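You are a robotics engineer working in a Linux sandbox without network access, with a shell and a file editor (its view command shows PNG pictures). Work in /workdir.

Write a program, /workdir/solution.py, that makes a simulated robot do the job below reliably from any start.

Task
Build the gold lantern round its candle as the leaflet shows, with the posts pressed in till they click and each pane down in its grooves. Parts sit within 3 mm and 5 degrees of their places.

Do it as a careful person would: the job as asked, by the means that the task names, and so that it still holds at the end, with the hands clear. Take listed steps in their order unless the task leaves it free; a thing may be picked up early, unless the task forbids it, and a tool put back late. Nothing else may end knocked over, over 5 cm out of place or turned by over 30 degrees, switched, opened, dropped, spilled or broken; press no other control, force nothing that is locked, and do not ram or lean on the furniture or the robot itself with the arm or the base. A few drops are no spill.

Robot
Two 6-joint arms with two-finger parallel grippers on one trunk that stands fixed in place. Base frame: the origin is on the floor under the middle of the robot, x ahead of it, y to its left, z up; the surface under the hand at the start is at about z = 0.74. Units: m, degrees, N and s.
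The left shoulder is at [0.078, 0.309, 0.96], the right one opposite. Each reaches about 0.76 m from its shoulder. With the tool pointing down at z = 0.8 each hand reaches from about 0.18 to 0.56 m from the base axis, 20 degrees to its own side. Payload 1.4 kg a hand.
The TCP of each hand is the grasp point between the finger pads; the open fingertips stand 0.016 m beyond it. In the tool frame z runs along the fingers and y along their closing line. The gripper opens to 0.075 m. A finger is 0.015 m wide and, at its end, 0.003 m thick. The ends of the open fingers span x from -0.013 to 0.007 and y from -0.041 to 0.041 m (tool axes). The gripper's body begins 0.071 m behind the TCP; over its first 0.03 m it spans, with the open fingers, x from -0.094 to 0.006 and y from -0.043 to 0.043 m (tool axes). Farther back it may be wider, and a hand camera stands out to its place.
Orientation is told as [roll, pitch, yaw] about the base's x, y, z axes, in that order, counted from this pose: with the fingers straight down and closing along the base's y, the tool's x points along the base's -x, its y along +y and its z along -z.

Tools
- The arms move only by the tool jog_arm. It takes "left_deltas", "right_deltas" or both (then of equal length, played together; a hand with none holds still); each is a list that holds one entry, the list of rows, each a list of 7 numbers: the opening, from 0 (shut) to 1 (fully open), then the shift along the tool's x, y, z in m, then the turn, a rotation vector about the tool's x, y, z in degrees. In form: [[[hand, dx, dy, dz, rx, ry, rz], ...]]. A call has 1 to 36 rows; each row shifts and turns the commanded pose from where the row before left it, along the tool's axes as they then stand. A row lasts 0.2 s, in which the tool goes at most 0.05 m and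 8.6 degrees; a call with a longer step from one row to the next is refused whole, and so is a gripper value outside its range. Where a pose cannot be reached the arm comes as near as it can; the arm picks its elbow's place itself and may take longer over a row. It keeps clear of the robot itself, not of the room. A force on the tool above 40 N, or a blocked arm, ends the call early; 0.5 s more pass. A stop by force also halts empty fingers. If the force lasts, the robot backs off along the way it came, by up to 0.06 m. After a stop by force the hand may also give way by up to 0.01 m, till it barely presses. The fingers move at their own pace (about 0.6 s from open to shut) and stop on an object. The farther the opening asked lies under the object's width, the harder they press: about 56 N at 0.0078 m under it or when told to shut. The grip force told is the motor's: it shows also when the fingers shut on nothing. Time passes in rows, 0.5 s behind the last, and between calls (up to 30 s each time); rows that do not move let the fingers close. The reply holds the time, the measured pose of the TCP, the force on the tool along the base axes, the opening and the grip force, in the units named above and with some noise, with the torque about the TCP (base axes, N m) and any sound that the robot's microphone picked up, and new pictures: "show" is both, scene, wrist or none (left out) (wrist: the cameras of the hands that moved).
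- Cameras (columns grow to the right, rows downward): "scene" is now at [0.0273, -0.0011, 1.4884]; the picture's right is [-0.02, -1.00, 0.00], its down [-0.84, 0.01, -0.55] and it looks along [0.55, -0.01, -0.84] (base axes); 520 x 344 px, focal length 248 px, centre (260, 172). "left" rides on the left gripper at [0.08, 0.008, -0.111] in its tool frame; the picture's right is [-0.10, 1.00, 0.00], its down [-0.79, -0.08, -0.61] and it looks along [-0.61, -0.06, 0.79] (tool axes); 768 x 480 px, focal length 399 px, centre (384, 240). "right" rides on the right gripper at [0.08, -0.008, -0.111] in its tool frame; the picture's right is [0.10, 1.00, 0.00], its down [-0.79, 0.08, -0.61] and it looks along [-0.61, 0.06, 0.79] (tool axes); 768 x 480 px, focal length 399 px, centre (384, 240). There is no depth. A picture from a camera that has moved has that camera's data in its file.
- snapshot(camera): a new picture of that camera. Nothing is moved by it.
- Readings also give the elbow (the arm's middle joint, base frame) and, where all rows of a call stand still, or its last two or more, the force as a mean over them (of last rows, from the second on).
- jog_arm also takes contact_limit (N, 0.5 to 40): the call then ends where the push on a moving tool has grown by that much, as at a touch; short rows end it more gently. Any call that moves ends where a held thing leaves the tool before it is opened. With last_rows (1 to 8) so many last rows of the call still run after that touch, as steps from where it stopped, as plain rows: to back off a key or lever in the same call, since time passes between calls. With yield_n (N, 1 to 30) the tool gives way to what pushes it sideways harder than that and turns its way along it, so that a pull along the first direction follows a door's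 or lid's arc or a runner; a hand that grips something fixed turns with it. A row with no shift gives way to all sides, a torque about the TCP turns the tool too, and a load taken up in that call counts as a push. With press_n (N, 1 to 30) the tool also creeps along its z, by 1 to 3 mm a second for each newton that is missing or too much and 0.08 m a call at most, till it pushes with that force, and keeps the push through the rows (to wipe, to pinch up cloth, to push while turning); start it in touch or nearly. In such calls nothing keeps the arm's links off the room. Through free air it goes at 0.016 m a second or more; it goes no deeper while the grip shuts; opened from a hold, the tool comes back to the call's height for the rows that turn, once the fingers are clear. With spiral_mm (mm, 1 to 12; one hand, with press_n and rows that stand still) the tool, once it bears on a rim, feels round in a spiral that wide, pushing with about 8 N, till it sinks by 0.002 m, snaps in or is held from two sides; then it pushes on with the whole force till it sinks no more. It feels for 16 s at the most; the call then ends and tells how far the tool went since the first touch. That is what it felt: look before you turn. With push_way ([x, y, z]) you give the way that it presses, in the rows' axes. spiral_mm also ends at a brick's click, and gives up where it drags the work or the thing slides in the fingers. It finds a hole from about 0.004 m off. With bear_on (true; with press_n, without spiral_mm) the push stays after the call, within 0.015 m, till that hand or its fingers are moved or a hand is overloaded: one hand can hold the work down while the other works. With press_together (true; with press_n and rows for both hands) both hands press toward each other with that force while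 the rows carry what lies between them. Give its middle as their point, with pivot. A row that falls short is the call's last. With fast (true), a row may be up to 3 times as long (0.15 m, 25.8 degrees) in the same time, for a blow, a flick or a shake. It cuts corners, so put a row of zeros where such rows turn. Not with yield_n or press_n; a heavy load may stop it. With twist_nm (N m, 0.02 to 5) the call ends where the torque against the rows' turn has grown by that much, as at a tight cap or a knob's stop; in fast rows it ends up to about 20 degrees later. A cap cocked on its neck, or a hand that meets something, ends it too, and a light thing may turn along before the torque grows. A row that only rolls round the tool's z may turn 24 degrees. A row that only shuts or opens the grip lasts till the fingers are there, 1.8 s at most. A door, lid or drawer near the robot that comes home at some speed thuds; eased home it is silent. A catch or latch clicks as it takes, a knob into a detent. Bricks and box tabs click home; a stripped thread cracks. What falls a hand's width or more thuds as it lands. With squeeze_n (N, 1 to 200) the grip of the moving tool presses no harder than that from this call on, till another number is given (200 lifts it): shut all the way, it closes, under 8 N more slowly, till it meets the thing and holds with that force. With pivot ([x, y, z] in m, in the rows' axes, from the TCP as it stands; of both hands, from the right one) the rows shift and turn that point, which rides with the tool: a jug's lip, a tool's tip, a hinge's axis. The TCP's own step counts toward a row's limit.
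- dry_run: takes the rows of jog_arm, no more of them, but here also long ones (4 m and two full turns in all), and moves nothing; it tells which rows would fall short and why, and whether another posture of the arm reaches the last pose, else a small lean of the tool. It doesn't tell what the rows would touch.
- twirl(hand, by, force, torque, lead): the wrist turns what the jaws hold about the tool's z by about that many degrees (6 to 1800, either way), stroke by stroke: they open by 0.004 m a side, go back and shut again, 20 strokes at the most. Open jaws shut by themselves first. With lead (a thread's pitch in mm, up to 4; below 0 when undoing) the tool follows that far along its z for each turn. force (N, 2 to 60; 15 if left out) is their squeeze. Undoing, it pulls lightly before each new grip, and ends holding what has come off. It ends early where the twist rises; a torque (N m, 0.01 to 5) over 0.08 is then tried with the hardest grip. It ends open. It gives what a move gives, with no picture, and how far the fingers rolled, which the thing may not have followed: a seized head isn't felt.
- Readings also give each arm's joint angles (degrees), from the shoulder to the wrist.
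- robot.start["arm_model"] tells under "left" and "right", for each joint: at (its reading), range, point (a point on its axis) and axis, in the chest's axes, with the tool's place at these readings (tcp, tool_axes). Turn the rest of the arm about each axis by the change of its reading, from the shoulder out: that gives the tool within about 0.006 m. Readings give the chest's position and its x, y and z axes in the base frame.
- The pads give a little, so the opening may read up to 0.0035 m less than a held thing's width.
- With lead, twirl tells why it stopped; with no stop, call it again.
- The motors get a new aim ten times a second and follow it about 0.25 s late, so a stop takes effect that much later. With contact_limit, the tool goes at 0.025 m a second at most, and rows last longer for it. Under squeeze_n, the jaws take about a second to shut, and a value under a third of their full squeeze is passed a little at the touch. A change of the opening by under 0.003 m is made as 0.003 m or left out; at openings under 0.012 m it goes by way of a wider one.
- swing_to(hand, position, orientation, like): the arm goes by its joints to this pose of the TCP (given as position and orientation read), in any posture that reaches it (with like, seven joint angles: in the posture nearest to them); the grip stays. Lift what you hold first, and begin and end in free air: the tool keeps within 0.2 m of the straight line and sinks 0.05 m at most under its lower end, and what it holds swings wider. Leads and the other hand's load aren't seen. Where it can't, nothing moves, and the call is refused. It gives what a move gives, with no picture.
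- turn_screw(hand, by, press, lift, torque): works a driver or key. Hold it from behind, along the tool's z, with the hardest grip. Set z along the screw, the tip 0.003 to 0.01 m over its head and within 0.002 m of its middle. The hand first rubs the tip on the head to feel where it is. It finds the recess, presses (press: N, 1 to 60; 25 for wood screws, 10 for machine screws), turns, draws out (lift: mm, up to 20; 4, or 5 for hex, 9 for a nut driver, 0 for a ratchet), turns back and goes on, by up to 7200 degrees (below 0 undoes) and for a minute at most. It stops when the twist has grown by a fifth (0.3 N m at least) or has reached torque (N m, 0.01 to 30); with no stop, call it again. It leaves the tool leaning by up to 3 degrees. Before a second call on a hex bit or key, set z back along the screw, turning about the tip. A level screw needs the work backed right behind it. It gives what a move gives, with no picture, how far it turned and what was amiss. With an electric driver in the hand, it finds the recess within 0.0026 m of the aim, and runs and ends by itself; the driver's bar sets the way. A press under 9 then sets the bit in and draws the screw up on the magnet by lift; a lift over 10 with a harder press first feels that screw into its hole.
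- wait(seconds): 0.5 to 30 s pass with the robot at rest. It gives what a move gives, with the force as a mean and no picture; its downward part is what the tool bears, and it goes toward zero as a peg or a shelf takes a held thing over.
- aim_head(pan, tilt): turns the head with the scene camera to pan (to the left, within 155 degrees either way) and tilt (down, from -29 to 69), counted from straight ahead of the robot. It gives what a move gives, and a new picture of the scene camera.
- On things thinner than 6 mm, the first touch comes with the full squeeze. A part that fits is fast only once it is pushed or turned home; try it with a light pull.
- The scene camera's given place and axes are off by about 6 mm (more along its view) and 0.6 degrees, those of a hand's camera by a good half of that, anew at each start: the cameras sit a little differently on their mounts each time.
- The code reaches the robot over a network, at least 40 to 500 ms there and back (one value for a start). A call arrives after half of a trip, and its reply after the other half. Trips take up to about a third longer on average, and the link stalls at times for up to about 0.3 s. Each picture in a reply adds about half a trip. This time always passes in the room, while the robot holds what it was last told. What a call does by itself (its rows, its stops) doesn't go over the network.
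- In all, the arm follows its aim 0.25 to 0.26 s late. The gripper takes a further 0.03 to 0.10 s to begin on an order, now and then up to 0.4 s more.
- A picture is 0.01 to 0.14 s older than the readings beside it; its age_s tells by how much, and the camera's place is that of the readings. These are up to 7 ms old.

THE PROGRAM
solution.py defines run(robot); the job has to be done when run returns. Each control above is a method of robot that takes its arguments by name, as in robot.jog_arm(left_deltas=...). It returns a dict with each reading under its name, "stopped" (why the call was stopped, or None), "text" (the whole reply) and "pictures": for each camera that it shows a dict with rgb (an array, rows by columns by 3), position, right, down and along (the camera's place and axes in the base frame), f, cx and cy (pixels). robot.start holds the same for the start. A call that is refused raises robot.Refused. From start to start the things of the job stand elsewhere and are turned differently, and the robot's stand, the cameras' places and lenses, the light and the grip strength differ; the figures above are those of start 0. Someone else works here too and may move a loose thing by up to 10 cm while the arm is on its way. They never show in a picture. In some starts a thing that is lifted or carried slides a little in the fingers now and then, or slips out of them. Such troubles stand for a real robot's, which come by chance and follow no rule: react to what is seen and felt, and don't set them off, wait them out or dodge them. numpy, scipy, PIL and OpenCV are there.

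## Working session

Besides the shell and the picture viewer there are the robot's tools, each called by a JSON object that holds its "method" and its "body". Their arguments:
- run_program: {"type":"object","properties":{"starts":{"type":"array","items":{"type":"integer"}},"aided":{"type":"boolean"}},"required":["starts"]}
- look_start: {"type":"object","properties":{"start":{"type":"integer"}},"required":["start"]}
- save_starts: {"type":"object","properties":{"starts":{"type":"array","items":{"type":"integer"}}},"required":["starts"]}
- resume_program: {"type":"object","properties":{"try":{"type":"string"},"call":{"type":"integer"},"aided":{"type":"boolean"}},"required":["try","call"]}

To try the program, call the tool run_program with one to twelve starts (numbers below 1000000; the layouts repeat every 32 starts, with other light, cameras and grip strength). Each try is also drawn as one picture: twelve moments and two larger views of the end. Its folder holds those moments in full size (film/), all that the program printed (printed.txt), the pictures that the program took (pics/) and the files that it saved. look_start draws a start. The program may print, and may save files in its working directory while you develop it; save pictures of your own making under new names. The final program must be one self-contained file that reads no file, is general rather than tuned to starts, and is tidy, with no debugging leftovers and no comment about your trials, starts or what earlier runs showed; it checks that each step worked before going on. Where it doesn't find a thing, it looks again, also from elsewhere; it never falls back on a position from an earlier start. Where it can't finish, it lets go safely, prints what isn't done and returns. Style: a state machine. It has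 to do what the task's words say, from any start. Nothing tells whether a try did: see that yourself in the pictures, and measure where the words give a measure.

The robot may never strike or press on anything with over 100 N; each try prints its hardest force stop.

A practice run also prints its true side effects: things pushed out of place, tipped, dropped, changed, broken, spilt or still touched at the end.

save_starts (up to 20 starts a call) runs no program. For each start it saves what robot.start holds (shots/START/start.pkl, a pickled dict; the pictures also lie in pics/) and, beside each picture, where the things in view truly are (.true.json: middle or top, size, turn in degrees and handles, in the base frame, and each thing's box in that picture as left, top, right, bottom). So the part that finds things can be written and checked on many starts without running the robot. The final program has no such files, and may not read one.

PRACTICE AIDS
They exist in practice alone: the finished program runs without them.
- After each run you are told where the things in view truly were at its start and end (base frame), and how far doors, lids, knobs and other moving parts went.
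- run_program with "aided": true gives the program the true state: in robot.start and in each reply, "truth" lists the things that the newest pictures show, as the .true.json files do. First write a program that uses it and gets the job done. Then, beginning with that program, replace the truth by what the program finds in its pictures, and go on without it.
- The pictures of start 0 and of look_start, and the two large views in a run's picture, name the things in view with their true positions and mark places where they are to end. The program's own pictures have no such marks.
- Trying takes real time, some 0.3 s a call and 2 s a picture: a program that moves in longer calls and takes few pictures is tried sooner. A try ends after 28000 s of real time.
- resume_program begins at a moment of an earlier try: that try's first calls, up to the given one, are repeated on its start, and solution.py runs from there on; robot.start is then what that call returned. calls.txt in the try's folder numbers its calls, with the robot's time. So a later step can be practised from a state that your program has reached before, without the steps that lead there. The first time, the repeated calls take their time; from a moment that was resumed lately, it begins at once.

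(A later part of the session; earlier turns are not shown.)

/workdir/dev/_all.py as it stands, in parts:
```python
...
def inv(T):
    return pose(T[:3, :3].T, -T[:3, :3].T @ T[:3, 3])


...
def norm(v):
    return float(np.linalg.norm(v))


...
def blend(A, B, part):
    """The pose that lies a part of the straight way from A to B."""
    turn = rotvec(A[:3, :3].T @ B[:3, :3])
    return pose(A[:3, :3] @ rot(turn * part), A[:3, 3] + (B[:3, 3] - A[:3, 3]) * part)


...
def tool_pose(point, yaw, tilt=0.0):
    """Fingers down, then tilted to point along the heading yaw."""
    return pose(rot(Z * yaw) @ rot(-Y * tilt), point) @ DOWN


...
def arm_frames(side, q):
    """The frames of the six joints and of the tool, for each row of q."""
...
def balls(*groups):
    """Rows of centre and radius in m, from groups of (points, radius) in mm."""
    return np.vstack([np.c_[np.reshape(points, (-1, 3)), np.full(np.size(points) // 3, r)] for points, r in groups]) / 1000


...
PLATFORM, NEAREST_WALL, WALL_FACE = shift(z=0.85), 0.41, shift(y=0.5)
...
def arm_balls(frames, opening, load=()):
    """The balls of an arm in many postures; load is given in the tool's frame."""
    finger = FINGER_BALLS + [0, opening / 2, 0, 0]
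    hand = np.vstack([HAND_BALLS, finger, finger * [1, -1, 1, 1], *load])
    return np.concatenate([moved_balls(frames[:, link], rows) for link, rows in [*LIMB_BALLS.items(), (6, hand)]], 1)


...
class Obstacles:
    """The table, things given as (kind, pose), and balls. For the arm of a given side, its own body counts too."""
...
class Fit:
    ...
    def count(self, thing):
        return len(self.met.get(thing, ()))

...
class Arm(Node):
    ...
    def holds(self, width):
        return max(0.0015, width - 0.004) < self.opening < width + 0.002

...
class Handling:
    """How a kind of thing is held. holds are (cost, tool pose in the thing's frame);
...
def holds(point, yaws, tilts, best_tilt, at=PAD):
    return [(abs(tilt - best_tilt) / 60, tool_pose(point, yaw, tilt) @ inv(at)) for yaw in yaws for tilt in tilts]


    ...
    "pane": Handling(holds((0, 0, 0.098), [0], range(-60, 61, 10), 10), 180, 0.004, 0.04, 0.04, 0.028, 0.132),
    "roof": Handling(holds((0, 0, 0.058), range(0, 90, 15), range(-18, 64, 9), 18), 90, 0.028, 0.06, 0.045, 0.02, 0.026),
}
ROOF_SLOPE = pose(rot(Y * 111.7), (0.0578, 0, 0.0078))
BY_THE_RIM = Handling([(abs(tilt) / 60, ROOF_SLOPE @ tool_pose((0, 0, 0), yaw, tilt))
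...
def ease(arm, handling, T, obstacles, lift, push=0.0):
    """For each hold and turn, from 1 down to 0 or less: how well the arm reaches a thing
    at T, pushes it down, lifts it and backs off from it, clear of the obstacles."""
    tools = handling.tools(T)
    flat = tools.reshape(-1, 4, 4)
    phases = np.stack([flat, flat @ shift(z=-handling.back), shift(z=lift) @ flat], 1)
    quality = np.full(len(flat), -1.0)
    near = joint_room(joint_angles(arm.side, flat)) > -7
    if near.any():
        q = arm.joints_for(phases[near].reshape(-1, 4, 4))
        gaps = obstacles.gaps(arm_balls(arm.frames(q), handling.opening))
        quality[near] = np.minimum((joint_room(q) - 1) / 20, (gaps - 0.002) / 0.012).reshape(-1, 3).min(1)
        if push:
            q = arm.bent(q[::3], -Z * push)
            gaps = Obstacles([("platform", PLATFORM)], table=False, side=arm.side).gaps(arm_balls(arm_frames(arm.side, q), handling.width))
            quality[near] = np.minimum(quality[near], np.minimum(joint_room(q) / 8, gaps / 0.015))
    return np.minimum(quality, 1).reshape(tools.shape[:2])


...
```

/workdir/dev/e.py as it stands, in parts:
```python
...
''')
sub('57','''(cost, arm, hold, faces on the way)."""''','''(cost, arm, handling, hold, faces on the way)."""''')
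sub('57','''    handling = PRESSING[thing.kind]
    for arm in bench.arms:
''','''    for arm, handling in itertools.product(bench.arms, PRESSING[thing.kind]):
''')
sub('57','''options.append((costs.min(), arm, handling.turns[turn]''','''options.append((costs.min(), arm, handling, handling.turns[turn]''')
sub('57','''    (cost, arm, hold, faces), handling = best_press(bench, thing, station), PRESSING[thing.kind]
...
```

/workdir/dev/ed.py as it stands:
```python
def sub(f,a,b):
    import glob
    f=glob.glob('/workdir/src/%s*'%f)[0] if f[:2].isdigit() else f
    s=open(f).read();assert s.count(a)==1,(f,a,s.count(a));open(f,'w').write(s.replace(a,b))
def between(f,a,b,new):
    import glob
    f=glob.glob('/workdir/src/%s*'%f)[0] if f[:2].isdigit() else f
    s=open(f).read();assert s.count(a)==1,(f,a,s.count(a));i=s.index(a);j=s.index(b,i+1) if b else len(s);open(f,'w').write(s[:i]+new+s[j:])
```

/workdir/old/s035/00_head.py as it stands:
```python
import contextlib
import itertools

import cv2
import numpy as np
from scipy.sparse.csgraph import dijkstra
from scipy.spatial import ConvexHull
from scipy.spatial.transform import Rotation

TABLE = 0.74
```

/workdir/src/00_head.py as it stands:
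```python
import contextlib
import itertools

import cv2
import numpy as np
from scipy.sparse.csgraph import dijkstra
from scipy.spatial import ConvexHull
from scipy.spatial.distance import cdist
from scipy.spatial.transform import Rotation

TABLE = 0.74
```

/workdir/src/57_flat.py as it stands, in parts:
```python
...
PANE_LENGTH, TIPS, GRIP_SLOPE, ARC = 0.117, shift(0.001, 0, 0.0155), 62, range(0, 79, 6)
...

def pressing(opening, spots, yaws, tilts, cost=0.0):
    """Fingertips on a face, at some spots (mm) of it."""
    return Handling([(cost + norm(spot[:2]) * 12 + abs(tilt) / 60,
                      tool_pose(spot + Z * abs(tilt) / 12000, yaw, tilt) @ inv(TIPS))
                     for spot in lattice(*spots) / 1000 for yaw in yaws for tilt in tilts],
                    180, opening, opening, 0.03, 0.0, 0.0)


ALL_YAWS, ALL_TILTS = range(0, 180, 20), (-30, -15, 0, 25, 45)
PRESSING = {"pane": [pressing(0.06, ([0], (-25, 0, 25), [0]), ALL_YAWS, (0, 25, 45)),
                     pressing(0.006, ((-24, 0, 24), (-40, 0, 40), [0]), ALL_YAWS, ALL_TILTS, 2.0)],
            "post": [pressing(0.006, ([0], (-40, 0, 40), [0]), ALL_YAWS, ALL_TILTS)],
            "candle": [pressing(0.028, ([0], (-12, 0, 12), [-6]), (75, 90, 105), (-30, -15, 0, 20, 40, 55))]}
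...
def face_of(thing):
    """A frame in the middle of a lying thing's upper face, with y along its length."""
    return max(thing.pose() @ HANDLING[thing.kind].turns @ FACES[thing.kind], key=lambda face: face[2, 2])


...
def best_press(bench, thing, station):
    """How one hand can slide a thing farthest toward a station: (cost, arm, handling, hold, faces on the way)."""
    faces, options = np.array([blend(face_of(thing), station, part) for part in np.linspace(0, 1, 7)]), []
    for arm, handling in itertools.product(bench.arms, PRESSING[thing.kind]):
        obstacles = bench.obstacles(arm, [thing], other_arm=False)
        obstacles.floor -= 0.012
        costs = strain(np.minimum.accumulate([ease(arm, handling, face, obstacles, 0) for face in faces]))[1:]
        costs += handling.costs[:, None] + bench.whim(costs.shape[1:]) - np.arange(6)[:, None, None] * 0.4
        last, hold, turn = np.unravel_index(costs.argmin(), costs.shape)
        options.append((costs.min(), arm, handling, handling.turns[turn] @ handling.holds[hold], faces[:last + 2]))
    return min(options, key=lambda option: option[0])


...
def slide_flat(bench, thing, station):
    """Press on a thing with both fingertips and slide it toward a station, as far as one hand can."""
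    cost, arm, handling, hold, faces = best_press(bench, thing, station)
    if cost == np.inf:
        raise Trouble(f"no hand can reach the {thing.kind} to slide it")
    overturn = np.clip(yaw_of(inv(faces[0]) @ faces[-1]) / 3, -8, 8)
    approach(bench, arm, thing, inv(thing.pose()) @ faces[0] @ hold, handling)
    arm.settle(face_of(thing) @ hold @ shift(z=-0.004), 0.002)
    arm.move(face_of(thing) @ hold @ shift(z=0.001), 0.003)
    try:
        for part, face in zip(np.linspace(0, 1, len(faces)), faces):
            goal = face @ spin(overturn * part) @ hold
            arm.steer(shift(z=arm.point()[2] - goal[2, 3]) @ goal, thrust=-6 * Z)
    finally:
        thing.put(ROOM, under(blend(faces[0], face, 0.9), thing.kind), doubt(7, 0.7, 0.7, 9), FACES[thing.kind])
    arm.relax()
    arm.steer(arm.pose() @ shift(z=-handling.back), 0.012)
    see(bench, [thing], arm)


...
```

```bash
cd /workdir; cat src/58_hunt.py src/60_machine.py
```

```text
# --------------------------------------------------------------------------
# Hunting for a thing that is lost, and may have fallen
# --------------------------------------------------------------------------
# A thing's colour, the height of its middle, and points (mm) that fill its outline.
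BODIES = {"candle": ("wax", 0.031, np.vstack([round_points(15, z, 8) for z in (4, 22, 40, 58)])),
          "post": ("gold", 0.0535, np.vstack([corners(5, 5, z) for z in range(-8, 120, 14)])),
          "pane": ("trellis", 0.0585, lattice(range(-39, 40, 13), [0], range(4, 117, 18))),
          "roof": ("gold", 0.012, np.vstack([border(57, 57, 8, 20), border(30, 30, 20, 30)])),
          "base": ("gold", 0.01, np.vstack([border(60, 60, 15, 20), border(30, 30, 20, 30)])),
          "post block": ("wood", 0.01, border(110, 23, 15, 18)),
          "pane block": ("wood", 0.013, border(50, 90, 20, 18))}
ROUND_PANE = border(49, 65, 0, 18)[:, [0, 2, 1]] + [0, 0, 58.5]


class Clue:
    """What a picture tells of lost things: where their colours show without a known
    thing to account for them, and how far each pixel sees."""

    def __init__(self, bench, view):
        camera, maps = view.camera.pose(), colour_maps(view)
        self.view, self.back, self.step = view, inv(camera), view.size[0] // 190
        pixels = np.stack(np.meshgrid(*(np.arange(0, size, self.step) for size in view.size)), -1)
        far = carry(camera, view.rays(pixels.reshape(-1, 2)) * 2)

        def depth(shape, T, margin):
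            parts = first_hit(shape.solids, carry(inv(T), camera[:3, 3]), carry(inv(T), far), margin)
            return parts.reshape(pixels.shape[:2]) * 2

        depths = {thing: depth(thing.shape, thing.pose(), 0.003) for thing in bench.placed()}
        self.depth, self.maps = np.min([depth(*screen) for screen in bench.screens()] + list(depths.values()), 0), {}
        for kind, (colour, _, _) in BODIES.items():
            self.maps[kind] = sample(cv2.blur(maps[colour], (self.step, self.step)), pixels) * 1.6 - 0.6
            for thing in depths:
                if thing.kind == kind or colour in ("gold", "wood"):
                    self.maps[kind][(depths[thing] < 2) & (self.maps[kind] > 0.1)] = 0.1

    def matches(self, kind, points):
        """From 1 down to -0.6, how well points show a kind's colour. What is hidden counts 0."""
        seen = carry(self.back, points)
        cells = np.rint(self.view.pixels(seen) / self.step).astype(int)
        within = np.clip(cells, 0, np.array(self.depth.shape[::-1]) - 1)
        cell, depth = (within[..., 1], within[..., 0]), seen[..., 2]
        return self.maps[kind][cell] * ((cells == within).all(-1) & (depth > 0.03) & (depth < self.depth[cell] + 0.01))


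def backing(bench, kind, clues, poses):
    """How much the clues speak for each pose. The colour should show on the thing,
    but not all round it, and it should not have been there all along."""
    body = BODIES[kind][2]
    points = moved_balls(poses, balls((body, 0)))[..., :3]
    halo = points.mean(1)[:, None] + round_points(np.linalg.norm(body - body.mean(0), axis=1).max() + 30, 0, 10) / 1000
    if kind == "pane":
        halo = moved_balls(poses, balls((ROUND_PANE, 0)))[..., :3]
    scores = [clue.matches(kind, points).mean(1) - np.maximum(clue.matches(kind, halo), 0).mean(1) for clue in clues]
    old = np.maximum(bench.first_clue.matches(kind, points), 0).mean(1) if bench.first_clue else 0.0
    return (np.mean(scores, 0) - old) * np.sqrt(len(clues))


def likeliest_poses(bench, thing, clues, refuted):
    """Poses that the clues speak for, the best first. They touch something, keep away
    from refuted points, and rather lie flat and near where the thing was last."""
    middle, random, others = shift(z=BODIES[thing.kind][1]), bench.random, bench.clutter([thing])
    others.floor = TABLE
    upright = shift(z=-BOXES[thing.kind][0][2] / 1000)
    rests = np.array([upright] + (UPSET_ROOF if thing is bench.roof else [LYING.get(thing.kind, upright)])) @ middle

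    def poses(values):
        """Values are x, y, the height over a flat rest, two leans, the yaw and the rest's number."""
        T = turns(2, values[:, 5]) @ rests[values[:, 6].astype(int)]
        T[:, :3, :3] = Rotation.from_rotvec(values[:, 3:6] * [1, 1, 0], degrees=True).as_matrix() @ T[:, :3, :3]
        T[:, :3, 3] = values[:, :3] + (T[:, 2:3, 3] + TABLE) * Z
        return T @ inv(middle)

    def scores(values, fuss=1.0):
        T, lean = poses(values), np.hypot(values[:, 3], values[:, 4])
        rows = moved_balls(T, BALLS[thing.kind])
        unlikely = ramp(np.abs(others.gaps(rows)), 0.004, 0.03) + ramp(lean, 0, 8) * 0.08 + lean / 900
        unlikely += ramp(others.gaps(rows + [0, 0, 0.01, 0]), -0.006, -0.01) + np.abs(values[:, 2]) * 0.6
        unlikely += np.linalg.norm(values[:, :2] - thing.point()[:2], axis=1) / 2
        unlikely += (values[:, 0] < bench.edge) | (values[:, 0] > 0.72) | (np.abs(values[:, 1]) > 0.6)
        for point in refuted:
            unlikely += ramp(np.linalg.norm(values[:, :2] - point[:2], axis=1), 0.07, 0.03) * 0.6
        return backing(bench, thing.kind, clues, T) - unlikely * np.c_[fuss]

    values = random.uniform((bench.edge, -0.6, 0, 0, 0, -180, 0), (0.72, 0.6, 0, 0, 0, 180, len(rests)), (20000, 7))
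    values[:, 6] //= 1
    values[:10000, :2] = thing.point()[:2] + random.normal(size=(10000, 2)) * 0.07
    values[:8000, 2:5] = random.uniform((0, -60, -60), (0.06, 60, 60), (8000, 3))
    values[:4000, :2] = bench.base.point()[:2] + random.normal(size=(4000, 2)) * 0.035
    values[:4000, 2:5] *= np.c_[np.full(4000, 2.7), random.random((4000, 1)) * [1, 1]]
    merits, best = scores(values, [1, 0.3]), np.zeros((16, 7))
    for k in range(len(best)):
        best[k] = values[merits[k % 2].argmax()]
        merits[:, np.linalg.norm((values - best[k]) * [1, 1, 1, 0, 0, 0.0005, 1], axis=1) < 0.025] = -np.inf
    for size in np.geomspace(1, 0.08, 20):
        steps = random.normal(size=(len(best), 100, 7)) * size * [0.02, 0.02, 0.015, 15, 15, 30, 0]
        steps *= (random.random(steps.shape) < 0.6) * (np.arange(100) > 0)[:, None]
        merits = scores((best[:, None] + steps).reshape(-1, 7)).reshape(len(best), -1)
        best, merits = best + steps[np.arange(len(best)), merits.argmax(1)], merits.max(1)
    best = best[np.argsort(-merits)]
    flat = (np.hypot(best[:, 3], best[:, 4]) < 7) & (best[:, 2] < 0.008)
    best[flat, 2:5] = 0
    return poses(best), flat


def free_places(bench, thing):
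    """The places made for a thing that no other one is in, as (parent, pose on it)."""
    places = {"candle": [(bench.base, [CANDLE_PLACE])], "roof": [(bench.base, [ROOF_PLACE])],
              "post": [(bench.base, SOCKETS), (bench.post_block, POST_HOLES)],
              "pane": [(bench.base, GROOVES), (bench.pane_block, PANE_SLOTS)]}.get(thing.kind, [])
    return [(parent, place) for parent, spots in places for place in spots if parent.placed() and not any(
        other is not thing and norm(other.local[:3, 3] - place[:3, 3]) < 0.01 for other in bench.family(parent)[1:])]


def pose_guesses(bench, thing, clues, refuted):
    """What to try for a lost thing, as (parent, pose on it, doubt, pivot)."""
    middle, guesses, taken = Z * BODIES[thing.kind][1], [], []
    for T, flat in zip(*likeliest_poses(bench, thing, clues, refuted)):
        body = carry(T, BODIES[thing.kind][2] / 1000)
        if len(taken) == 6 or any(cdist(body, other).min(1).mean() < 0.004 for other in taken):
            continue
        taken.append(body)
        if thing.kind not in FALLEN:
            turn = wrap(yaw_of(T) - yaw_of(thing.pose()), PERIODS[thing.kind])
            T = T @ spin(yaw_of(thing.pose()) + turn - yaw_of(T))
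        sigma = doubt(4, 0.7, 0.7, 4) if flat else doubt(4, 4, 5, 5)
        variants = sorted((T, T @ about(middle, pose(rot(Y * 180)))), key=lean_of)
        if thing is bench.roof:
            variants = [about(carry(T, middle), spin(turn)) @ T for turn in (0, -22, 22)]
        elif thing.kind not in ("candle", "post") or lean_of(T) < 45:
            variants = variants[:1]
        guesses += [(ROOM, T, sigma, pose(T[:3, :3].T, middle)) for T in variants]
    for parent, place in free_places(bench, thing):
        if norm((parent.pose() @ place)[:2, 3] - thing.point()[:2]) < 0.04:
            guesses.append((parent, place, bench.stray_in(parent), np.eye(4)))
    return guesses


def look_over(bench, points, across):
    """Views of some points: from the head, from one free hand across a direction, and from the other crosswise."""
    arms = [arm for arm in bench.arms if not bench.family(arm)]
    for arm in sorted(arms, key=lambda arm: norm(points.mean(0) - arm_foot(arm.side))):
        arm.asked_opening = FULL_OPENING
        with contextlib.suppress(Trouble):
            bench.travel(arm, *best_views(bench, arm, points.mean(0), points, across))
            across = heading(bearing(points.mean(0) - arm.camera.point()))
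    views = [bench.scene_view()] + [arm.view() for arm in arms]
    bench.judge(views)
    return views


def hunt(bench, thing):
    """Look for a lost thing all round with the head, then closely at the likeliest places."""
    clues, refuted = [Clue(bench, bench.scene_view(pan)) for pan in (25, -25)], []
    for attempt in range(6):
        points = carry(likeliest_poses(bench, thing, clues, refuted)[0][0], BODIES[thing.kind][2] / 1000)
        across = heading(bench.random.uniform(0, 180)) if attempt else None
        views, guesses = look_over(bench, points + Z * 0.005, across), []
        clues += [Clue(bench, view) for view in views]
        for parent, local, sigma, pivot in pose_guesses(bench, thing, clues, refuted):
            T = parent.pose() @ local
            score = backing(bench, thing.kind, clues[1 - len(views):], T[None])[0]
            if norm(carry(T, Z * BODIES[thing.kind][1]) - points.mean(0)) < 0.1:
                guesses.append((min(score, 0.3) + 0.15 * (parent is not ROOM), parent, local, sigma, pivot))
        if bench.try_poses(thing, views, guesses, 0.95):
            thing.misses = 0
            return
        refuted += [points.mean(0)] * (attempt % 2)
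    raise Trouble(f"the {thing.kind} is not found")


# --------------------------------------------------------------------------
# The state machine. Each state is a method that returns the next one.
# --------------------------------------------------------------------------
TROUBLES_IN_A_ROW, TROUBLES_IN_ALL, REGRIPS, REARRANGEMENTS = 10, 40, (4, 7), 8
DEPTHS = {"post block": 0.013, "pane block": 0.02}


class Builder:
    def __init__(self, robot):
        self.robot, self.bench = robot, Bench(robot)
        self.done, self.sited, self.drawn = [], False, {}

    def run(self, state):
        troubles = 0
        while state:
            try:
                state = state()
            except (Trouble, self.robot.Refused) as trouble:
                print("Trouble:", trouble)
                troubles, self.bench.troubles = troubles + 1, self.bench.troubles + 1
                hopeful = self.bench.troubles < TROUBLES_IN_A_ROW and troubles < TROUBLES_IN_ALL
                state = self.recover if hopeful else self.give_up

    def survey(self):
        """Find what is not where it is believed to be: first with the hands where they are, then with them aside."""
        bench, before = self.bench, self.bench.base.pose()
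        for aside in (False, True)[bench.edge is None:]:
            for arm in bench.arms[:2 * aside]:
                bench.park(arm)
            view = bench.scene_view()
            bench.edge = bench.edge or table_edge(view)
            if aside and not any(map(bench.family, bench.arms)):
                bench.fixtures.update(**find_leaflet(view), **find_wall(view))
            seen, missing = bench.judge([view]) if bench.placed() else ([], [])
            for thing in bench.things:
                support, loose = bench.support(thing, seen, missing), thing.parent is ROOM
                if loose and thing.misses < 2 and (support > 0 or thing.kind in PERIODS and bench.search(thing, view)):
                    thing.loosen(thing.sigma * thing.misses)
                elif aside and (thing.misses > 1 or loose and support < 0):
                    if (thing not in self.done or thing is bench.candle) and thing.parent not in bench.arms:
                        thing.lose()
        if not bench.first_clue and bench.placed() == bench.things:
            bench.first_clue = Clue(bench, view)
        self.sited &= bool(distance(before, bench.base.pose()) < 0.025)
        for arm in bench.arms:
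            bench.look(arm)
        return self.decide

    def decide(self):
        bench = self.bench
        if not all(thing.known for thing in bench.things):
            return self.find
        if bench.candle.misses > 2:
            raise Trouble("the candle is no longer seen in its place")
        if not self.sited:
            return self.site_base
        for parts, state in (([bench.candle], self.set_candle), (bench.posts, self.set_post),
                             (bench.panes, self.set_pane), ([bench.roof], self.set_roof)):
            if any(part not in self.done for part in parts):
                return state
        return self.inspect

    def find(self):
        """Look for a lost thing from elsewhere."""
        thing = next(thing for thing in self.bench.things if not thing.known)
        for arm in self.bench.arms:
            self.bench.park(arm)
        hunt(self.bench, thing)
        if thing in self.done and thing.parent is ROOM:
            self.done.remove(thing)
        return self.decide

    def site_base(self):
        bench, base = self.bench, self.bench.base
        cost, site = best_site(bench, bench.family(base))
        if bench.candle.parent is ROOM and base.parent is ROOM:
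            if best_site(bench, [base, bench.candle])[0] < cost - 0.3:
                return self.set_candle
        if base.parent is not ROOM or distance(site, base.pose()) > 0.001 and self.choose([base], ROOM, [site]):
            job = self.fetch([base], ROOM, [site])
            lower_base(job)
            job.let_go()
        self.sited = True
        return self.decide

    def set_candle(self):
        job = self.fetch([self.bench.candle], self.bench.base, [CANDLE_PLACE])
        lower(job, 0.009)
        return self.finish(job)

    def set_post(self):
        job = self.fetch_next(self.bench.posts, SOCKETS, self.bench.left)
        if insert_post(job):
            self.progress(job.thing)
        job.let_go()
        return self.decide

    def set_pane(self):
        job = self.fetch_next(self.bench.panes, GROOVES, self.bench.right)
        slide_pane(job)
        return self.finish(job)

    def set_roof(self):
        job = self.fetch([self.bench.roof], self.bench.base, [ROOF_PLACE])
        lower_roof(job)
        return self.finish(job)

    def inspect(self):
        bench = self.bench
        for arm in bench.arms:
            bench.park(arm)
        seen, missing = bench.judge([bench.scene_view()])
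        if bench.roof in missing:
            self.done.remove(bench.roof)
            raise Trouble("the roof is not seen on the lantern")
        print("The lantern is built.")

    def recover(self):
        """Stop pushing, let go of what is not being carried, and get clear."""
        bench = self.bench
        for arm in bench.arms:
            for thing in bench.family(arm)[:1]:
                if arm.holds(arm.handling.width):
                    thing.loosen(SLACK[thing.kind] * 6 * thing.misses)
                else:
                    print(f"The {thing.kind} has slipped out of the fingers.")
                    thing.lose()
                    arm.weight = 0.0
            arm.relax()
            if not bench.family(arm) and arm.asked_opening == 0:
                arm.grip(arm.opening + 0.02)
            back_off(bench, arm)
        for arm in bench.arms:
            if any(thing.misses > 2 for thing in bench.family(arm)[:1]):
                bench.park(arm)
                self.release(arm)
        return self.find if any(thing.misses and not thing.known for thing in bench.things) else self.survey

    def give_up(self):
        """Put back what is in the hands, take them aside, and tell what is not done."""
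        bench = self.bench
        for arm in bench.arms:
            for step in (self.put_back, self.release, bench.park):
                try:
                    step(arm)
                except (Trouble, self.robot.Refused) as trouble:
                    print("Trouble:", trouble)
        left = [part.kind for part in (bench.candle, *bench.posts, *bench.panes, bench.roof) if part not in self.done]
        print("Not done:", ", ".join(f"{kind} ({left.count(kind)})" for kind in dict.fromkeys(left)) or "the last check")

    def put_back(self, arm):
        for thing in self.bench.family(arm)[:1]:
            job = Carry(self.bench, thing, *arm.source)
            lower(job, DEPTHS.get(getattr(job.onto, "kind", None), 0.0))
            job.let_go()

    def release(self, arm):
        """Lower what is still held onto whatever is under it, and open the fingers."""
        load = self.bench.load(arm)
        if load:
            tools = np.array([shift(z=-k) @ arm.pose() for k in np.arange(0, 0.3, 0.004)])
            gaps = self.bench.obstacles(arm).gaps(arm_balls(arm.frames(arm.joints_for(tools)), arm.opening, load))
            arm.move(tools[np.argmax(gaps < 0.002)])
            arm.weight = 0.0
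            self.bench.family(arm)[0].lose()
        if arm.asked_opening == 0:
            arm.grip(arm.opening + 0.02)
            back_off(self.bench, arm)

    def progress(self, part):
        self.done.append(part)
        self.bench.troubles = 0

    def finish(self, job):
        job.let_go()
        if not job.seated():
            raise Trouble(f"the {job.thing.kind} does not sit in its place")
        self.progress(job.thing)
        return self.decide

    def choose(self, things, onto, places):
        """The easiest of these things to take to the first of these places that any can be taken to:
        (arm, thing, tool pose in its frame, place), or None."""
        arms = [arm for arm in self.bench.arms if not self.bench.family(arm)]
        for place in places if arms else ():
            options = [(*best_grip(self.bench, thing, onto.pose() @ place, arms), thing) for thing in things]
            cost, arm, hold, thing = min(options, key=lambda option: option[0])
            if cost < np.inf:
                return arm, thing, hold, place
        return None

    def fetch(self, things, onto, places):
        """Have one of these things in a hand, so held that it can be set in at one of these places."""
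        bench, thing = self.bench, things[0]
        if thing.parent in bench.arms and bench.troubles in REGRIPS:
            self.put_back(thing.parent)
        for count in itertools.count():
            if thing.parent in bench.arms:
                break
            choice = self.choose(things, onto, places)
            if choice:
                arm, thing, hold, place = choice
                take(bench, arm, thing, hold)
                places = [place] + places
            elif count < REARRANGEMENTS and handling_of(thing) is not HANDLING[thing.kind]:
                self.rearrange(thing, [onto.pose() @ place for place in places])
            else:
                raise Trouble(f"no hand can take a {thing.kind} to its place")
        for place in places:
            job = Carry(bench, thing, onto, place)
            if job.cost < np.inf:
                return job
        self.put_back(thing.parent)
        raise Trouble(f"the {thing.kind} cannot be set in as it was held")

    def rearrange(self, thing, goals):
        """One step to make a fallen thing easier to take: lay it down elsewhere, slide it, or tip it up."""
        bench = self.bench
        if thing.kind == "pane":
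            cost, holder, stop, arm, hold, station = best_stop(bench, thing, goals[0])
            if cost == np.inf:
                raise Trouble("there is no stop to tip the pane up against")
            x, y, z, _, _, yaw = offset(inv(stop @ BEFORE_STOP) @ face_of(thing))
            if max(abs(x) / 14, abs(y) / 14, z / 4, abs(wrap(yaw, 180)) / 14) < 1:
                return tip_up(bench, arm, thing, holder, stop, hold)
            return slide_flat(bench, thing, station)
        cost, arm, hold, left, rest = best_rest(bench, thing, goals, bench.arms)
        if cost < np.inf:
            take(bench, arm, thing, hold)
            job = Carry(bench, thing, ROOM, left)
            lower(job, 0.0)
            job.let_go(rest if thing is bench.roof else None)
        elif thing.kind in PRESSING:
            slide_flat(bench, thing, best_clearing(bench, thing))
        else:
            raise Trouble(f"no hand can take the fallen {thing.kind}")

    def fetch_next(self, parts, places, arm):
        """Fetch the next post or pane: one that has strayed, else one from its block. The far places come first."""
        bench, base = self.bench, self.bench.base
        filled = [part.local[:3, 3] for part in parts if part.parent is base]
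        places = [place for place in places if all(norm(place[:3, 3] - spot) > 0.01 for spot in filled)]
        places.sort(key=lambda place: bench.whim() / 4 - norm((base.pose() @ place)[:2, 3] - arm_foot(arm.side)[:2]))
        parts = [part for part in parts if part not in self.done]
        for part in parts:
            if part.parent is base:
                return self.fetch([part], base, [part.local] + places)
            if part.parent in (ROOM, *bench.arms):
                return self.fetch([part], base, places)
        return self.fetch(self.bring_in_reach(parts, base.pose() @ places[0], arm), base, places)

    def bring_in_reach(self, parts, goal, arm):
        """Draw a block nearer if some of its parts are hard to take, and put it back
        for the last part. Gives the parts that may be taken now."""
        bench, block = self.bench, parts[0].parent
        if block not in self.drawn and len(parts) > 1:
            worst = max(best_grip(bench, part, goal, bench.arms)[0] for part in parts)
            cost, handle, way = best_draw(bench, arm, parts, goal) if worst > 1.6 + bench.troubles else [np.inf] * 3
            if cost < worst:
                self.drawn[block] = handle, block.point()
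                drag_block(bench, arm, handle, way)
        if block in self.drawn:
            handle, home = self.drawn[block]
            if parts != [handle]:
                return [part for part in parts if part is not handle]
            for leeway in (LEEWAY, LEEWAY, LEEWAY + 0.01):
                way = (home - block.point()) * [1, 1, 0]
                short = way - unit(way) * leeway
                if norm(way) > leeway + 0.007 and best_drag(bench, arm, handle, short)[0] < np.inf:
                    drag_block(bench, arm, handle, short)
        return parts


def run(robot):
    builder = Builder(robot)
    builder.run(builder.survey)
```

View /workdir/runs/052_start1/film.png

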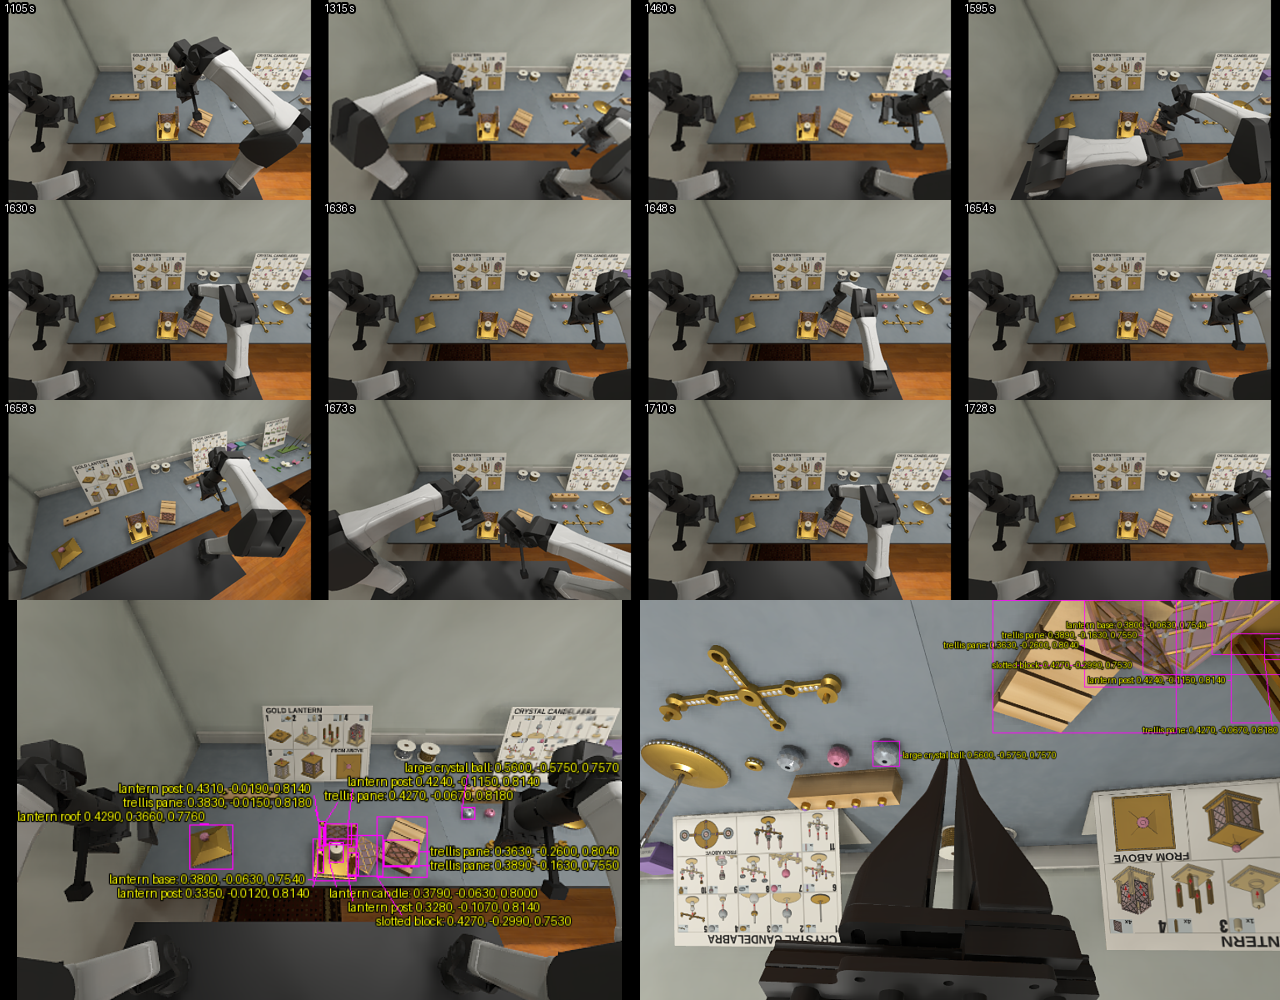

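```bash
cd /workdir; cut -c1-200 runs/052_start1/log.txt | grep -v 'rows sum' | head -90
```

```text
   0 t STATE recover
   2 t STATE survey
   4 LOOK s base:34/0.82 roof:46/0.76 postB:57/1.00 paneB:39/0.74 candle:9/1.00 post0:16/0.69 post1:16/0.75 post2:15/0.80 post3:11/0.55 pane0:33/0.79 pane1:1/1.00 pane2:41/0.76 pane3:35/0.74   0.1s
  10 LOOK s base:68/0.79 roof:50/1.00 postB:57/1.00 paneB:69/0.96 candle:9/1.00 post0:18/0.67 post1:17/0.71 post2:15/0.80 post3:14/0.57 pane0:33/0.73 pane1:1/1.00 pane2:54/0.76 pane3:48/0.79   0.1s
  11 LOOK l roof:114/0.93 postB:121/1.00   0.1s
  12 LOOK r base:9/0.78 paneB:103/0.89 post1:59/0.95 pane0:3/1.00 pane2:81/0.85 pane3:168/0.83   0.1s
  12 t STATE set_pane
     STOP 8.02 base [350.25  12.66] [0.07 1.  ] left [ 0.5   0.   -0.87] station [577.17  72.18] -24 off [  43.17 -235.43   12.25   10.76   -6.42   63.28] from [ 380.91 -157.    756.4 ] 59 1.3s
  15 LOOK r base:34/0.68 paneB:62/0.74 candle:14/0.93 post1:89/0.97 post2:9/0.44 pane0:57/0.56 pane2:158/0.78 pane3:109/0.61   0.1s
       miss [-1.71 -0.62  4.96] [ 0.14 -0.09 -0.06] lead [ 0.86  0.31 -2.48]
       miss [-2.48 -0.42  1.25] [0.06 0.26 0.06] lead [ 2.1   0.5  -3.08]
       miss [-1.55 -0.33  1.17] [0.11 0.14 0.07] lead [ 2.88  0.65 -3.65]
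     settle 3 calls, left [ 1.41 -0.62 -1.23 -0.05  0.18 -0.04]
       miss [-1.08 -0.98 -0.6 ] [-0.21  0.12 -0.01] lead [ 3.44  1.15 -3.34]
       miss [-13.18 -19.77  -2.06] [-3.82  2.96  0.47] lead [10.3 11.2 -1.3]
       miss [-5.14  0.93 -0.29] [0.01 0.64 0.04] lead [ 2.59 -0.47  0.21]
  24 LOOK r base:27/0.41 paneB:76/0.59 post1:111/0.89 pane0:27/0.89 pane3:88/0.60 MISSING ['pane2', 'base'] 0.3s
  25 LOOK r base:27/0.44 paneB:76/0.58 post1:111/0.92 pane0:27/0.89 pane3:88/0.60 MISSING ['pane2', 'base'] 0.2s
  25 t TROUBLE Trouble('the pane is not seen where it should be')
  25 t STATE recover
       miss [-3.51 -0.86  0.26] [-0.01  0.26 -0.09] lead [ 1.76  0.44 -0.11]
  28 t STATE survey
  30 LOOK s base:70/0.80 roof:50/1.00 postB:57/1.00 paneB:57/0.96 candle:9/1.00 post0:17/0.71 post1:17/0.71 post2:16/0.81 post3:14/0.57 pane0:32/0.59 pane1:1/1.00 pane2:19/0.74 pane3:52/0.81   0.1s
  34 LOOK s base:69/0.87 roof:50/1.00 postB:57/1.00 paneB:67/0.96 candle:11/1.00 post0:17/0.65 post1:16/0.69 post2:17/0.88 post3:13/0.62 pane0:29/0.79 pane1:1/0.00 pane2:24/0.58 pane3:51/0.82   0.1s
  35 LOOK l roof:112/0.97 postB:126/1.00   0.1s
  36 LOOK r base:28/0.57 paneB:99/0.89 post1:59/0.95 pane0:4/0.75 pane3:165/0.84 MISSING ['pane2'] 0.2s
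  36 t STATE set_pane
     STOP 6.40 base [375.19  10.87] [0.07 1.  ] left [ 0.64  0.   -0.77] station [578.15  72.72] -31 off [  44.28 -198.52   10.54    9.22   -5.44   49.89] from [ 409.96 -122.    754.61] 45 1.2s
  39 LOOK r paneB:47/0.64 post1:54/0.74 pane0:5/0.80 pane3:22/0.55 MISSING ['base', 'pane2'] 0.2s
  40 LOOK r base:58/0.64 paneB:47/0.66 post1:44/0.98 pane0:5/0.60 pane3:20/0.60 MISSING ['pane2'] 0.2s
  40 t TROUBLE Trouble('the pane is not seen where it should be')
  40 t STATE recover
  41 t STATE survey
  43 LOOK s base:68/0.81 roof:50/1.00 postB:57/1.00 paneB:60/0.98 candle:9/1.00 post0:17/0.65 post1:17/0.71 post2:16/0.88 post3:14/0.57 pane0:31/0.74 pane1:1/1.00 pane2:28/0.71 pane3:52/0.83   0.1s
  47 LOOK s base:69/0.81 roof:50/1.00 postB:57/1.00 paneB:66/0.97 candle:9/1.00 post0:17/0.71 post1:17/0.71 post2:16/0.88 post3:14/0.57 pane0:30/0.73 pane1:1/1.00 pane2:27/0.70 pane3:51/0.84   0.1s
  48 LOOK l roof:114/0.96 postB:126/0.99   0.1s
  49 LOOK r paneB:107/0.89 post1:85/0.79 pane0:4/0.50 pane3:179/0.82 MISSING ['base'] 0.2s
  49 t STATE find
  61 LOOK s l r base:284/0.75 roof:40/1.00 postB:135/0.98 paneB:213/0.69 candle:57/0.96 post0:261/0.80 post1:196/0.79 post2:123/0.89 post3:257/0.84 pane0:155/0.72 pane1:226/0.79 pane3:341/0.71   0.4s
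     TRY pane2 0.30 266/0.76  [ 380.36 -158.11  756.05] [-0.86  0.49  0.14]
     TRY pane2 0.30 262/0.76  [ 380.83 -158.32  755.7 ] [-0.86  0.48  0.14]
     TRY pane2 0.30 276/0.60  [ 375.48 -155.3   760.21] [-0.87  0.46  0.19]
     TRY pane2 0.30 269/0.91  [ 380.09 -157.01  754.65] [-0.86  0.5   0.1 ]
     TRY pane2 0.30 308/0.55  [ 370.97 -155.82  766.14] [-0.87  0.45  0.21]
     TRY pane2 0.30 232/0.33  [ 380.59 -160.77  741.93] [-1.    0.09  0.  ]
  61 t FOUND [ 380.09 -157.01  754.65] [-0.86  0.5   0.1 ]
  61 t STATE set_pane
     STOP 8.22 base [374.99  10.53] [0.07 1.  ] left [ 0.5   0.   -0.87] station [549.18  81.63] -31 off [  17.46 -235.64   12.53   10.96   -6.07   62.98] from [ 380.09 -157.42  756.61] 58 1.4s
  66 LOOK r base:38/0.84 paneB:61/0.64 candle:16/0.88 post1:92/0.95 post2:12/0.75 pane0:55/0.71 pane1:1/0.00 pane2:161/0.80 pane3:109/0.62   0.1s
       miss [-0.83 -1.03  5.26] [-0.26 -0.25  0.24] lead [ 0.4   0.5  -2.66]
       miss [-1.44 -0.52  1.62] [ 0.17  0.01 -0.18] lead [ 1.12  0.78 -3.46]
     settle 2 calls, left [ 1.27 -0.68 -1.7  -0.17  0.03  0.18]
       miss [-1.41 -0.84 -0.82] [-0.33  0.22 -0.08] lead [ 1.84  1.23 -3.04]
       miss [-14.07 -23.92  -0.92] [-4.64  2.94  0.03] lead [ 9.05 13.47 -1.49]
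       miss [-3.85  0.33 -1.23] [-0.09  0.47 -0.08] lead [ 1.94 -0.15  0.66]
  74 LOOK r base:28/0.54 paneB:71/0.49 post1:105/0.90 pane0:25/0.68 pane3:110/0.49 MISSING ['pane2', 'base', 'paneB', 'pane3'] 0.3s
  75 LOOK r base:28/0.57 paneB:71/0.83 post1:105/0.90 pane0:25/0.80 pane3:112/0.62 MISSING ['pane2'] 0.3s
  75 t TROUBLE Trouble('the pane is not seen where it should be')
  75 t STATE recover
       miss [-3.91 -0.12 -1.62] [-0.07  0.46 -0.09] lead [1.97 0.07 0.85]
  78 t STATE survey
  80 LOOK s base:70/0.79 roof:51/1.00 postB:58/0.98 paneB:56/1.00 candle:10/1.00 post0:17/0.65 post1:16/0.81 post2:16/0.81 post3:13/0.62 pane0:31/0.65 pane1:1/0.00 pane2:23/0.70 pane3:53/0.85   0.1s
     SHIFT pane2  [ 2.3  -0.06 -3.57 -0.04 -0.9   0.01]
  84 LOOK s base:70/0.77 roof:51/1.00 postB:58/0.98 paneB:66/1.00 candle:11/1.00 post0:17/0.65 post1:16/0.81 post2:16/0.81 post3:13/0.62 pane0:31/0.68 pane1:1/0.00 pane2:25/0.64 pane3:53/0.85   0.1s
  85 LOOK l roof:112/0.95 postB:127/1.00   0.1s
  86 LOOK r base:28/0.54 paneB:96/0.97 post1:63/0.98 pane0:4/0.50 pane3:168/0.79 MISSING ['pane2', 'base'] 0.2s
  86 t STATE set_pane
     STOP 6.87 base [399.93   8.68] [0.07 1.  ] left [ 0.34  0.   -0.94] station [574.43  58.24] 6 off [  19.08 -198.55   10.64    9.33   -5.35   51.1 ] from [ 409.31 -122.41  754.66] 47 1.3s
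  89 LOOK r base:73/0.70 paneB:55/0.95 candle:33/0.70 post1:127/0.78 post2:25/0.80 pane0:79/0.70 pane1:20/0.50 MISSING ['pane2', 'pane3'] 0.3s
  90 LOOK r base:73/0.70 paneB:55/0.96 candle:33/0.70 post1:127/0.78 post2:25/0.88 pane0:78/0.69 pane1:20/0.80 MISSING ['pane2', 'pane3'] 0.3s
  90 t TROUBLE Trouble('the pane is not seen where it should be')
  90 t STATE give_up
```

```bash
cd /workdir; cat dev/ed.py; cat dev/mk.sh; cp -r src old/s052; cat > dev/e1.py <<'EOF'
from ed import *
sub('57','''def pressing(opening, spots, yaws, tilts, cost=0.0):
    """Fingertips on a face, at some spots (mm) of it."""
    return Handling([(cost + norm(spot[:2]) * 12 + abs(tilt) / 60,
                      tool_pose(spot + Z * abs(tilt) / 12000, yaw, tilt) @ inv(TIPS))
''','''def pressing(opening, spots, yaws, tilts):
    """Fingertips on a face, at some spots (mm) of it."""
    return Handling([(norm(spot[:2]) * 12 + abs(tilt) / 60,
                      tool_pose(spot + Z * abs(tilt) / 12000, yaw, tilt) @ inv(TIPS))
''')
between('57','ALL_YAWS, ALL_TILTS = ','STOPS = ','''PRESSING = {"pane": pressing(0.06, ([0], (-25, 0, 25), [0]), range(0, 180, 20), (0, 25, 45)),
            "post": pressing(0.006, ([0], (-40, 0, 40), [0]), range(0, 180, 20), (-30, -15, 0, 25, 45)),
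            "candle": pressing(0.028, ([0], (-12, 0, 12), [-6]), (75, 90, 105), (-30, -15, 0, 20, 40, 55))}
''')
sub('57','''(cost, arm, handling, hold, faces on the way)."""
    faces, options = np.array([blend(face_of(thing), station, part) for part in np.linspace(0, 1, 7)]), []
    for arm, handling in itertools.product(bench.arms, PRESSING[thing.kind]):
''','''(cost, arm, hold, faces on the way)."""
    handling, options = PRESSING[thing.kind], []
    faces = np.array([blend(face_of(thing), station, part) for part in np.linspace(0, 1, 7)])
    for arm in bench.arms:
''')
sub('57','(costs.min(), arm, handling, handling.turns','(costs.min(), arm, handling.turns')
sub('57','''    cost, arm, handling, hold, faces = best_press(bench, thing, station)
''','''    handling = PRESSING[thing.kind]
    cost, arm, hold, faces = best_press(bench, thing, station)
''')
sub('52','''            gaps = Obstacles([("platform", PLATFORM)], table=False, side=arm.side).gaps(arm_balls(arm_frames(arm.side, q), handling.width))
''','''            body = Obstacles([("platform", PLATFORM)], table=False, side=arm.side)
            gaps = body.gaps(arm_balls(arm_frames(arm.side, q), handling.width))
''')
sub('52','''    "roof": Handling(holds((0, 0, 0.058), range(0, 90, 15), range(-18, 64, 9), 18), 90, 0.028, 0.06, 0.045, 0.02, 0.026),
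''','''    "roof": Handling(holds((0, 0, 0.058), range(0, 90, 15), range(-18, 64, 9), 18), 90,
                     0.028, 0.06, 0.045, 0.02, 0.026),
''')
sub('26','''    return np.vstack([np.c_[np.reshape(points, (-1, 3)), np.full(np.size(points) // 3, r)] for points, r in groups]) / 1000
''','''    rows = [np.c_[np.reshape(points, (-1, 3)), np.full(np.size(points) // 3, radius)] for points, radius in groups]
    return np.vstack(rows) / 1000
''')
sub('60','''        print("Not done:", ", ".join(f"{kind} ({left.count(kind)})" for kind in dict.fromkeys(left)) or "the last check")
''','''        counts = [f"{kind} ({left.count(kind)})" for kind in dict.fromkeys(left)]
        print("Not done:", ", ".join(counts) or "the last check")
''')
EOF
cd dev && python e1.py && cd .. && python - <<'EOF'
import glob
fs=sorted(glob.glob('/workdir/src/*.py'))
for i,f in enumerate(fs):
    s=open(f).read().strip('\n')+'\n'
    if i<len(fs)-1: s+='\n\n' if not f.endswith('00_head.py') else '\n'
    open(f,'w').write(s)
EOF
cat src/*.py > /tmp/full.py; awk 'length>120{print FILENAME":"FNR": "length}' src/*.py; python -m pyflakes /tmp/full.py 2>&1 | head; python -m pycodestyle --max-line-length=120 /tmp/full.py 2>&1 | head; grep -n "def pressing" -A12 src/57_flat.py
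```

```text
def sub(f,a,b):
    import glob
    f=glob.glob('/workdir/src/%s*'%f)[0] if f[:2].isdigit() else f
    s=open(f).read();assert s.count(a)==1,(f,a,s.count(a));open(f,'w').write(s.replace(a,b))
def between(f,a,b,new):
    import glob
    f=glob.glob('/workdir/src/%s*'%f)[0] if f[:2].isdigit() else f
    s=open(f).read();assert s.count(a)==1,(f,a,s.count(a));i=s.index(a);j=s.index(b,i+1) if b else len(s);open(f,'w').write(s[:i]+new+s[j:])
#!/bin/bash
# mk.sh [extra files]: build solution.py with the harness
cd /workdir; cat src/*.py dev/tail.py "$@" > solution.py; python -c "import ast;ast.parse(open('solution.py').read())"
python3.13: No module named pyflakes
python3.13: No module named pycodestyle
11:def pressing(opening, spots, yaws, tilts):
12-    """Fingertips on a face, at some spots (mm) of it."""
13-    return Handling([(norm(spot[:2]) * 12 + abs(tilt) / 60,
14-                      tool_pose(spot + Z * abs(tilt) / 12000, yaw, tilt) @ inv(TIPS))
15-                     for spot in lattice(*spots) / 1000 for yaw in yaws for tilt in tilts],
16-                    180, opening, opening, 0.03, 0.0, 0.0)
17-
18-
19-PRESSING = {"pane": pressing(0.06, ([0], (-25, 0, 25), [0]), range(0, 180, 20), (0, 25, 45)),
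20-            "post": pressing(0.006, ([0], (-40, 0, 40), [0]), range(0, 180, 20), (-30, -15, 0, 25, 45)),
21-            "candle": pressing(0.028, ([0], (-12, 0, 12), [-6]), (75, 90, 105), (-30, -15, 0, 20, 40, 55))}
22-STOPS = {"base": [spin(90 * k) @ shift(x, 0.067) for k in range(4) for x in (-0.025, 0, 0.025)],
23-         "pane block": [spin(180 * k) @ side for k in range(2) for side in
```

```bash
cd /workdir; cat > dev/lint.py <<'EOF'
import ast,sys,builtins,re,collections
src=open(sys.argv[1]).read();tree=ast.parse(src)
words=collections.Counter(re.findall(r'[A-Za-z_]\w*',src))
for n in ast.walk(tree):
    if isinstance(n,(ast.FunctionDef,ast.ClassDef)) and words[n.name]<2 and not n.name.startswith('__'): print('unused def',n.name)
    if isinstance(n,ast.FunctionDef):
        names=[x for x in ast.walk(n) if isinstance(x,ast.Name)]
        loads={x.id for x in names if isinstance(x.ctx,ast.Load)}
        for x in {x.id for x in names if isinstance(x.ctx,ast.Store)}-loads-{'_'}: print('unused local',n.name,x)
        for a in n.args.args:
            if a.arg not in loads and a.arg!='self': print('unused arg',n.name,a.arg)
for n in tree.body:
    if isinstance(n,ast.Assign):
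        for x in ast.walk(n):
            if isinstance(x,ast.Name) and isinstance(x.ctx,ast.Store) and words[x.id]<2: print('unused const',x.id)
stores={x.id for x in ast.walk(tree) if isinstance(x,ast.Name) and isinstance(x.ctx,ast.Store)}|{n.name for n in ast.walk(tree) if isinstance(n,(ast.FunctionDef,ast.ClassDef))}|{a.arg for a in ast.walk(tree) if isinstance(a,ast.arg)}|{(a.asname or a.name) for n in ast.walk(tree) if isinstance(n,(ast.Import,ast.ImportFrom)) for a in n.names}|{n.name for n in ast.walk(tree) if isinstance(n,ast.ExceptHandler)}
for x in {x.id for x in ast.walk(tree) if isinstance(x,ast.Name)}-stores-set(dir(builtins)): print('undefined',x)
attrs_s={x.attr for x in ast.walk(tree) if isinstance(x,ast.Attribute) and isinstance(x.ctx,ast.Store)};attrs_l={x.attr for x in ast.walk(tree) if isinstance(x,ast.Attribute) and isinstance(x.ctx,ast.Load)}
print('attrs never read',attrs_s-attrs_l)
for i,l in enumerate(src.split('\n')):
    if len(l)>120 or l!=l.rstrip(): print('line',i+1,len(l))
print('triple blanks',[src[:m.start()].count('\n') for m in re.finditer(r'\n\n\n\n',src)])
EOF
python dev/lint.py /tmp/full.py; grep -n "best_press\|PRESSING" dev/*.py | head; dev/mk.sh; cat dev/ends.py
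```

```text
unused local nearest_peaks n
unused local colour_search score
unused arg loosen sigma
unused local inspect seen
attrs never read {'key'}
triple blanks []
dev/_all.py:1919:PRESSING = {"pane": [pressing(0.06, ([0], (-25, 0, 25), [0]), ALL_YAWS, (0, 25, 45)),
dev/_all.py:1996:def best_press(bench, thing, station):
dev/_all.py:1999:    for arm, handling in itertools.product(bench.arms, PRESSING[thing.kind]):
dev/_all.py:2024:    options = [(cost + best_press(bench, thing, station)[0], station)
dev/_all.py:2031:    cost, arm, handling, hold, faces = best_press(bench, thing, station)
dev/_all.py:2473:        elif thing.kind in PRESSING:
dev/e.py:11:PRESSING = {"pane": [pressing(0.06, ([0], (-25, 0, 25), [0]), ALL_YAWS, (0, 25, 45)),
dev/e.py:17:sub('57','''    handling = PRESSING[thing.kind]
dev/e.py:19:''','''    for arm, handling in itertools.product(bench.arms, PRESSING[thing.kind]):
dev/e.py:22:sub('57','''    (cost, arm, hold, faces), handling = best_press(bench, thing, station), PRESSING[thing.kind]
import cv2,glob,sys,numpy as np,json,os
ims=[]
for d in sorted(glob.glob('/workdir/runs/%03d_start*'%int(sys.argv[1]))):
    key=lambda s:int(s.split('/')[-1].split('_')[0])
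    pics=sorted(glob.glob(d+'/pics/*.png'),key=key)
    st=[l for l in open(d+'/log.txt') if 'STATE set_roof' in l]
    calls=[l for l in open(d+'/log.txt') if 'LOOK l r' in l or 'LOOK r l' in l]
    n=int(calls[-1].split()[0]) if calls else 10**6
    last=[p for p in pics if 'right' in p and key(p)<=n][-1]
    a=cv2.resize(cv2.imread(last),(400,250))
    cv2.putText(a,d.split('_start')[1],(4,20),0,.7,(0,255,255),2);ims.append(a)
while len(ims)%4: ims.append(ims[0]*0)
cv2.imwrite('/workdir/view/a.png',np.vstack([np.hstack(ims[i:i+4]) for i in range(0,len(ims),4)]))
```

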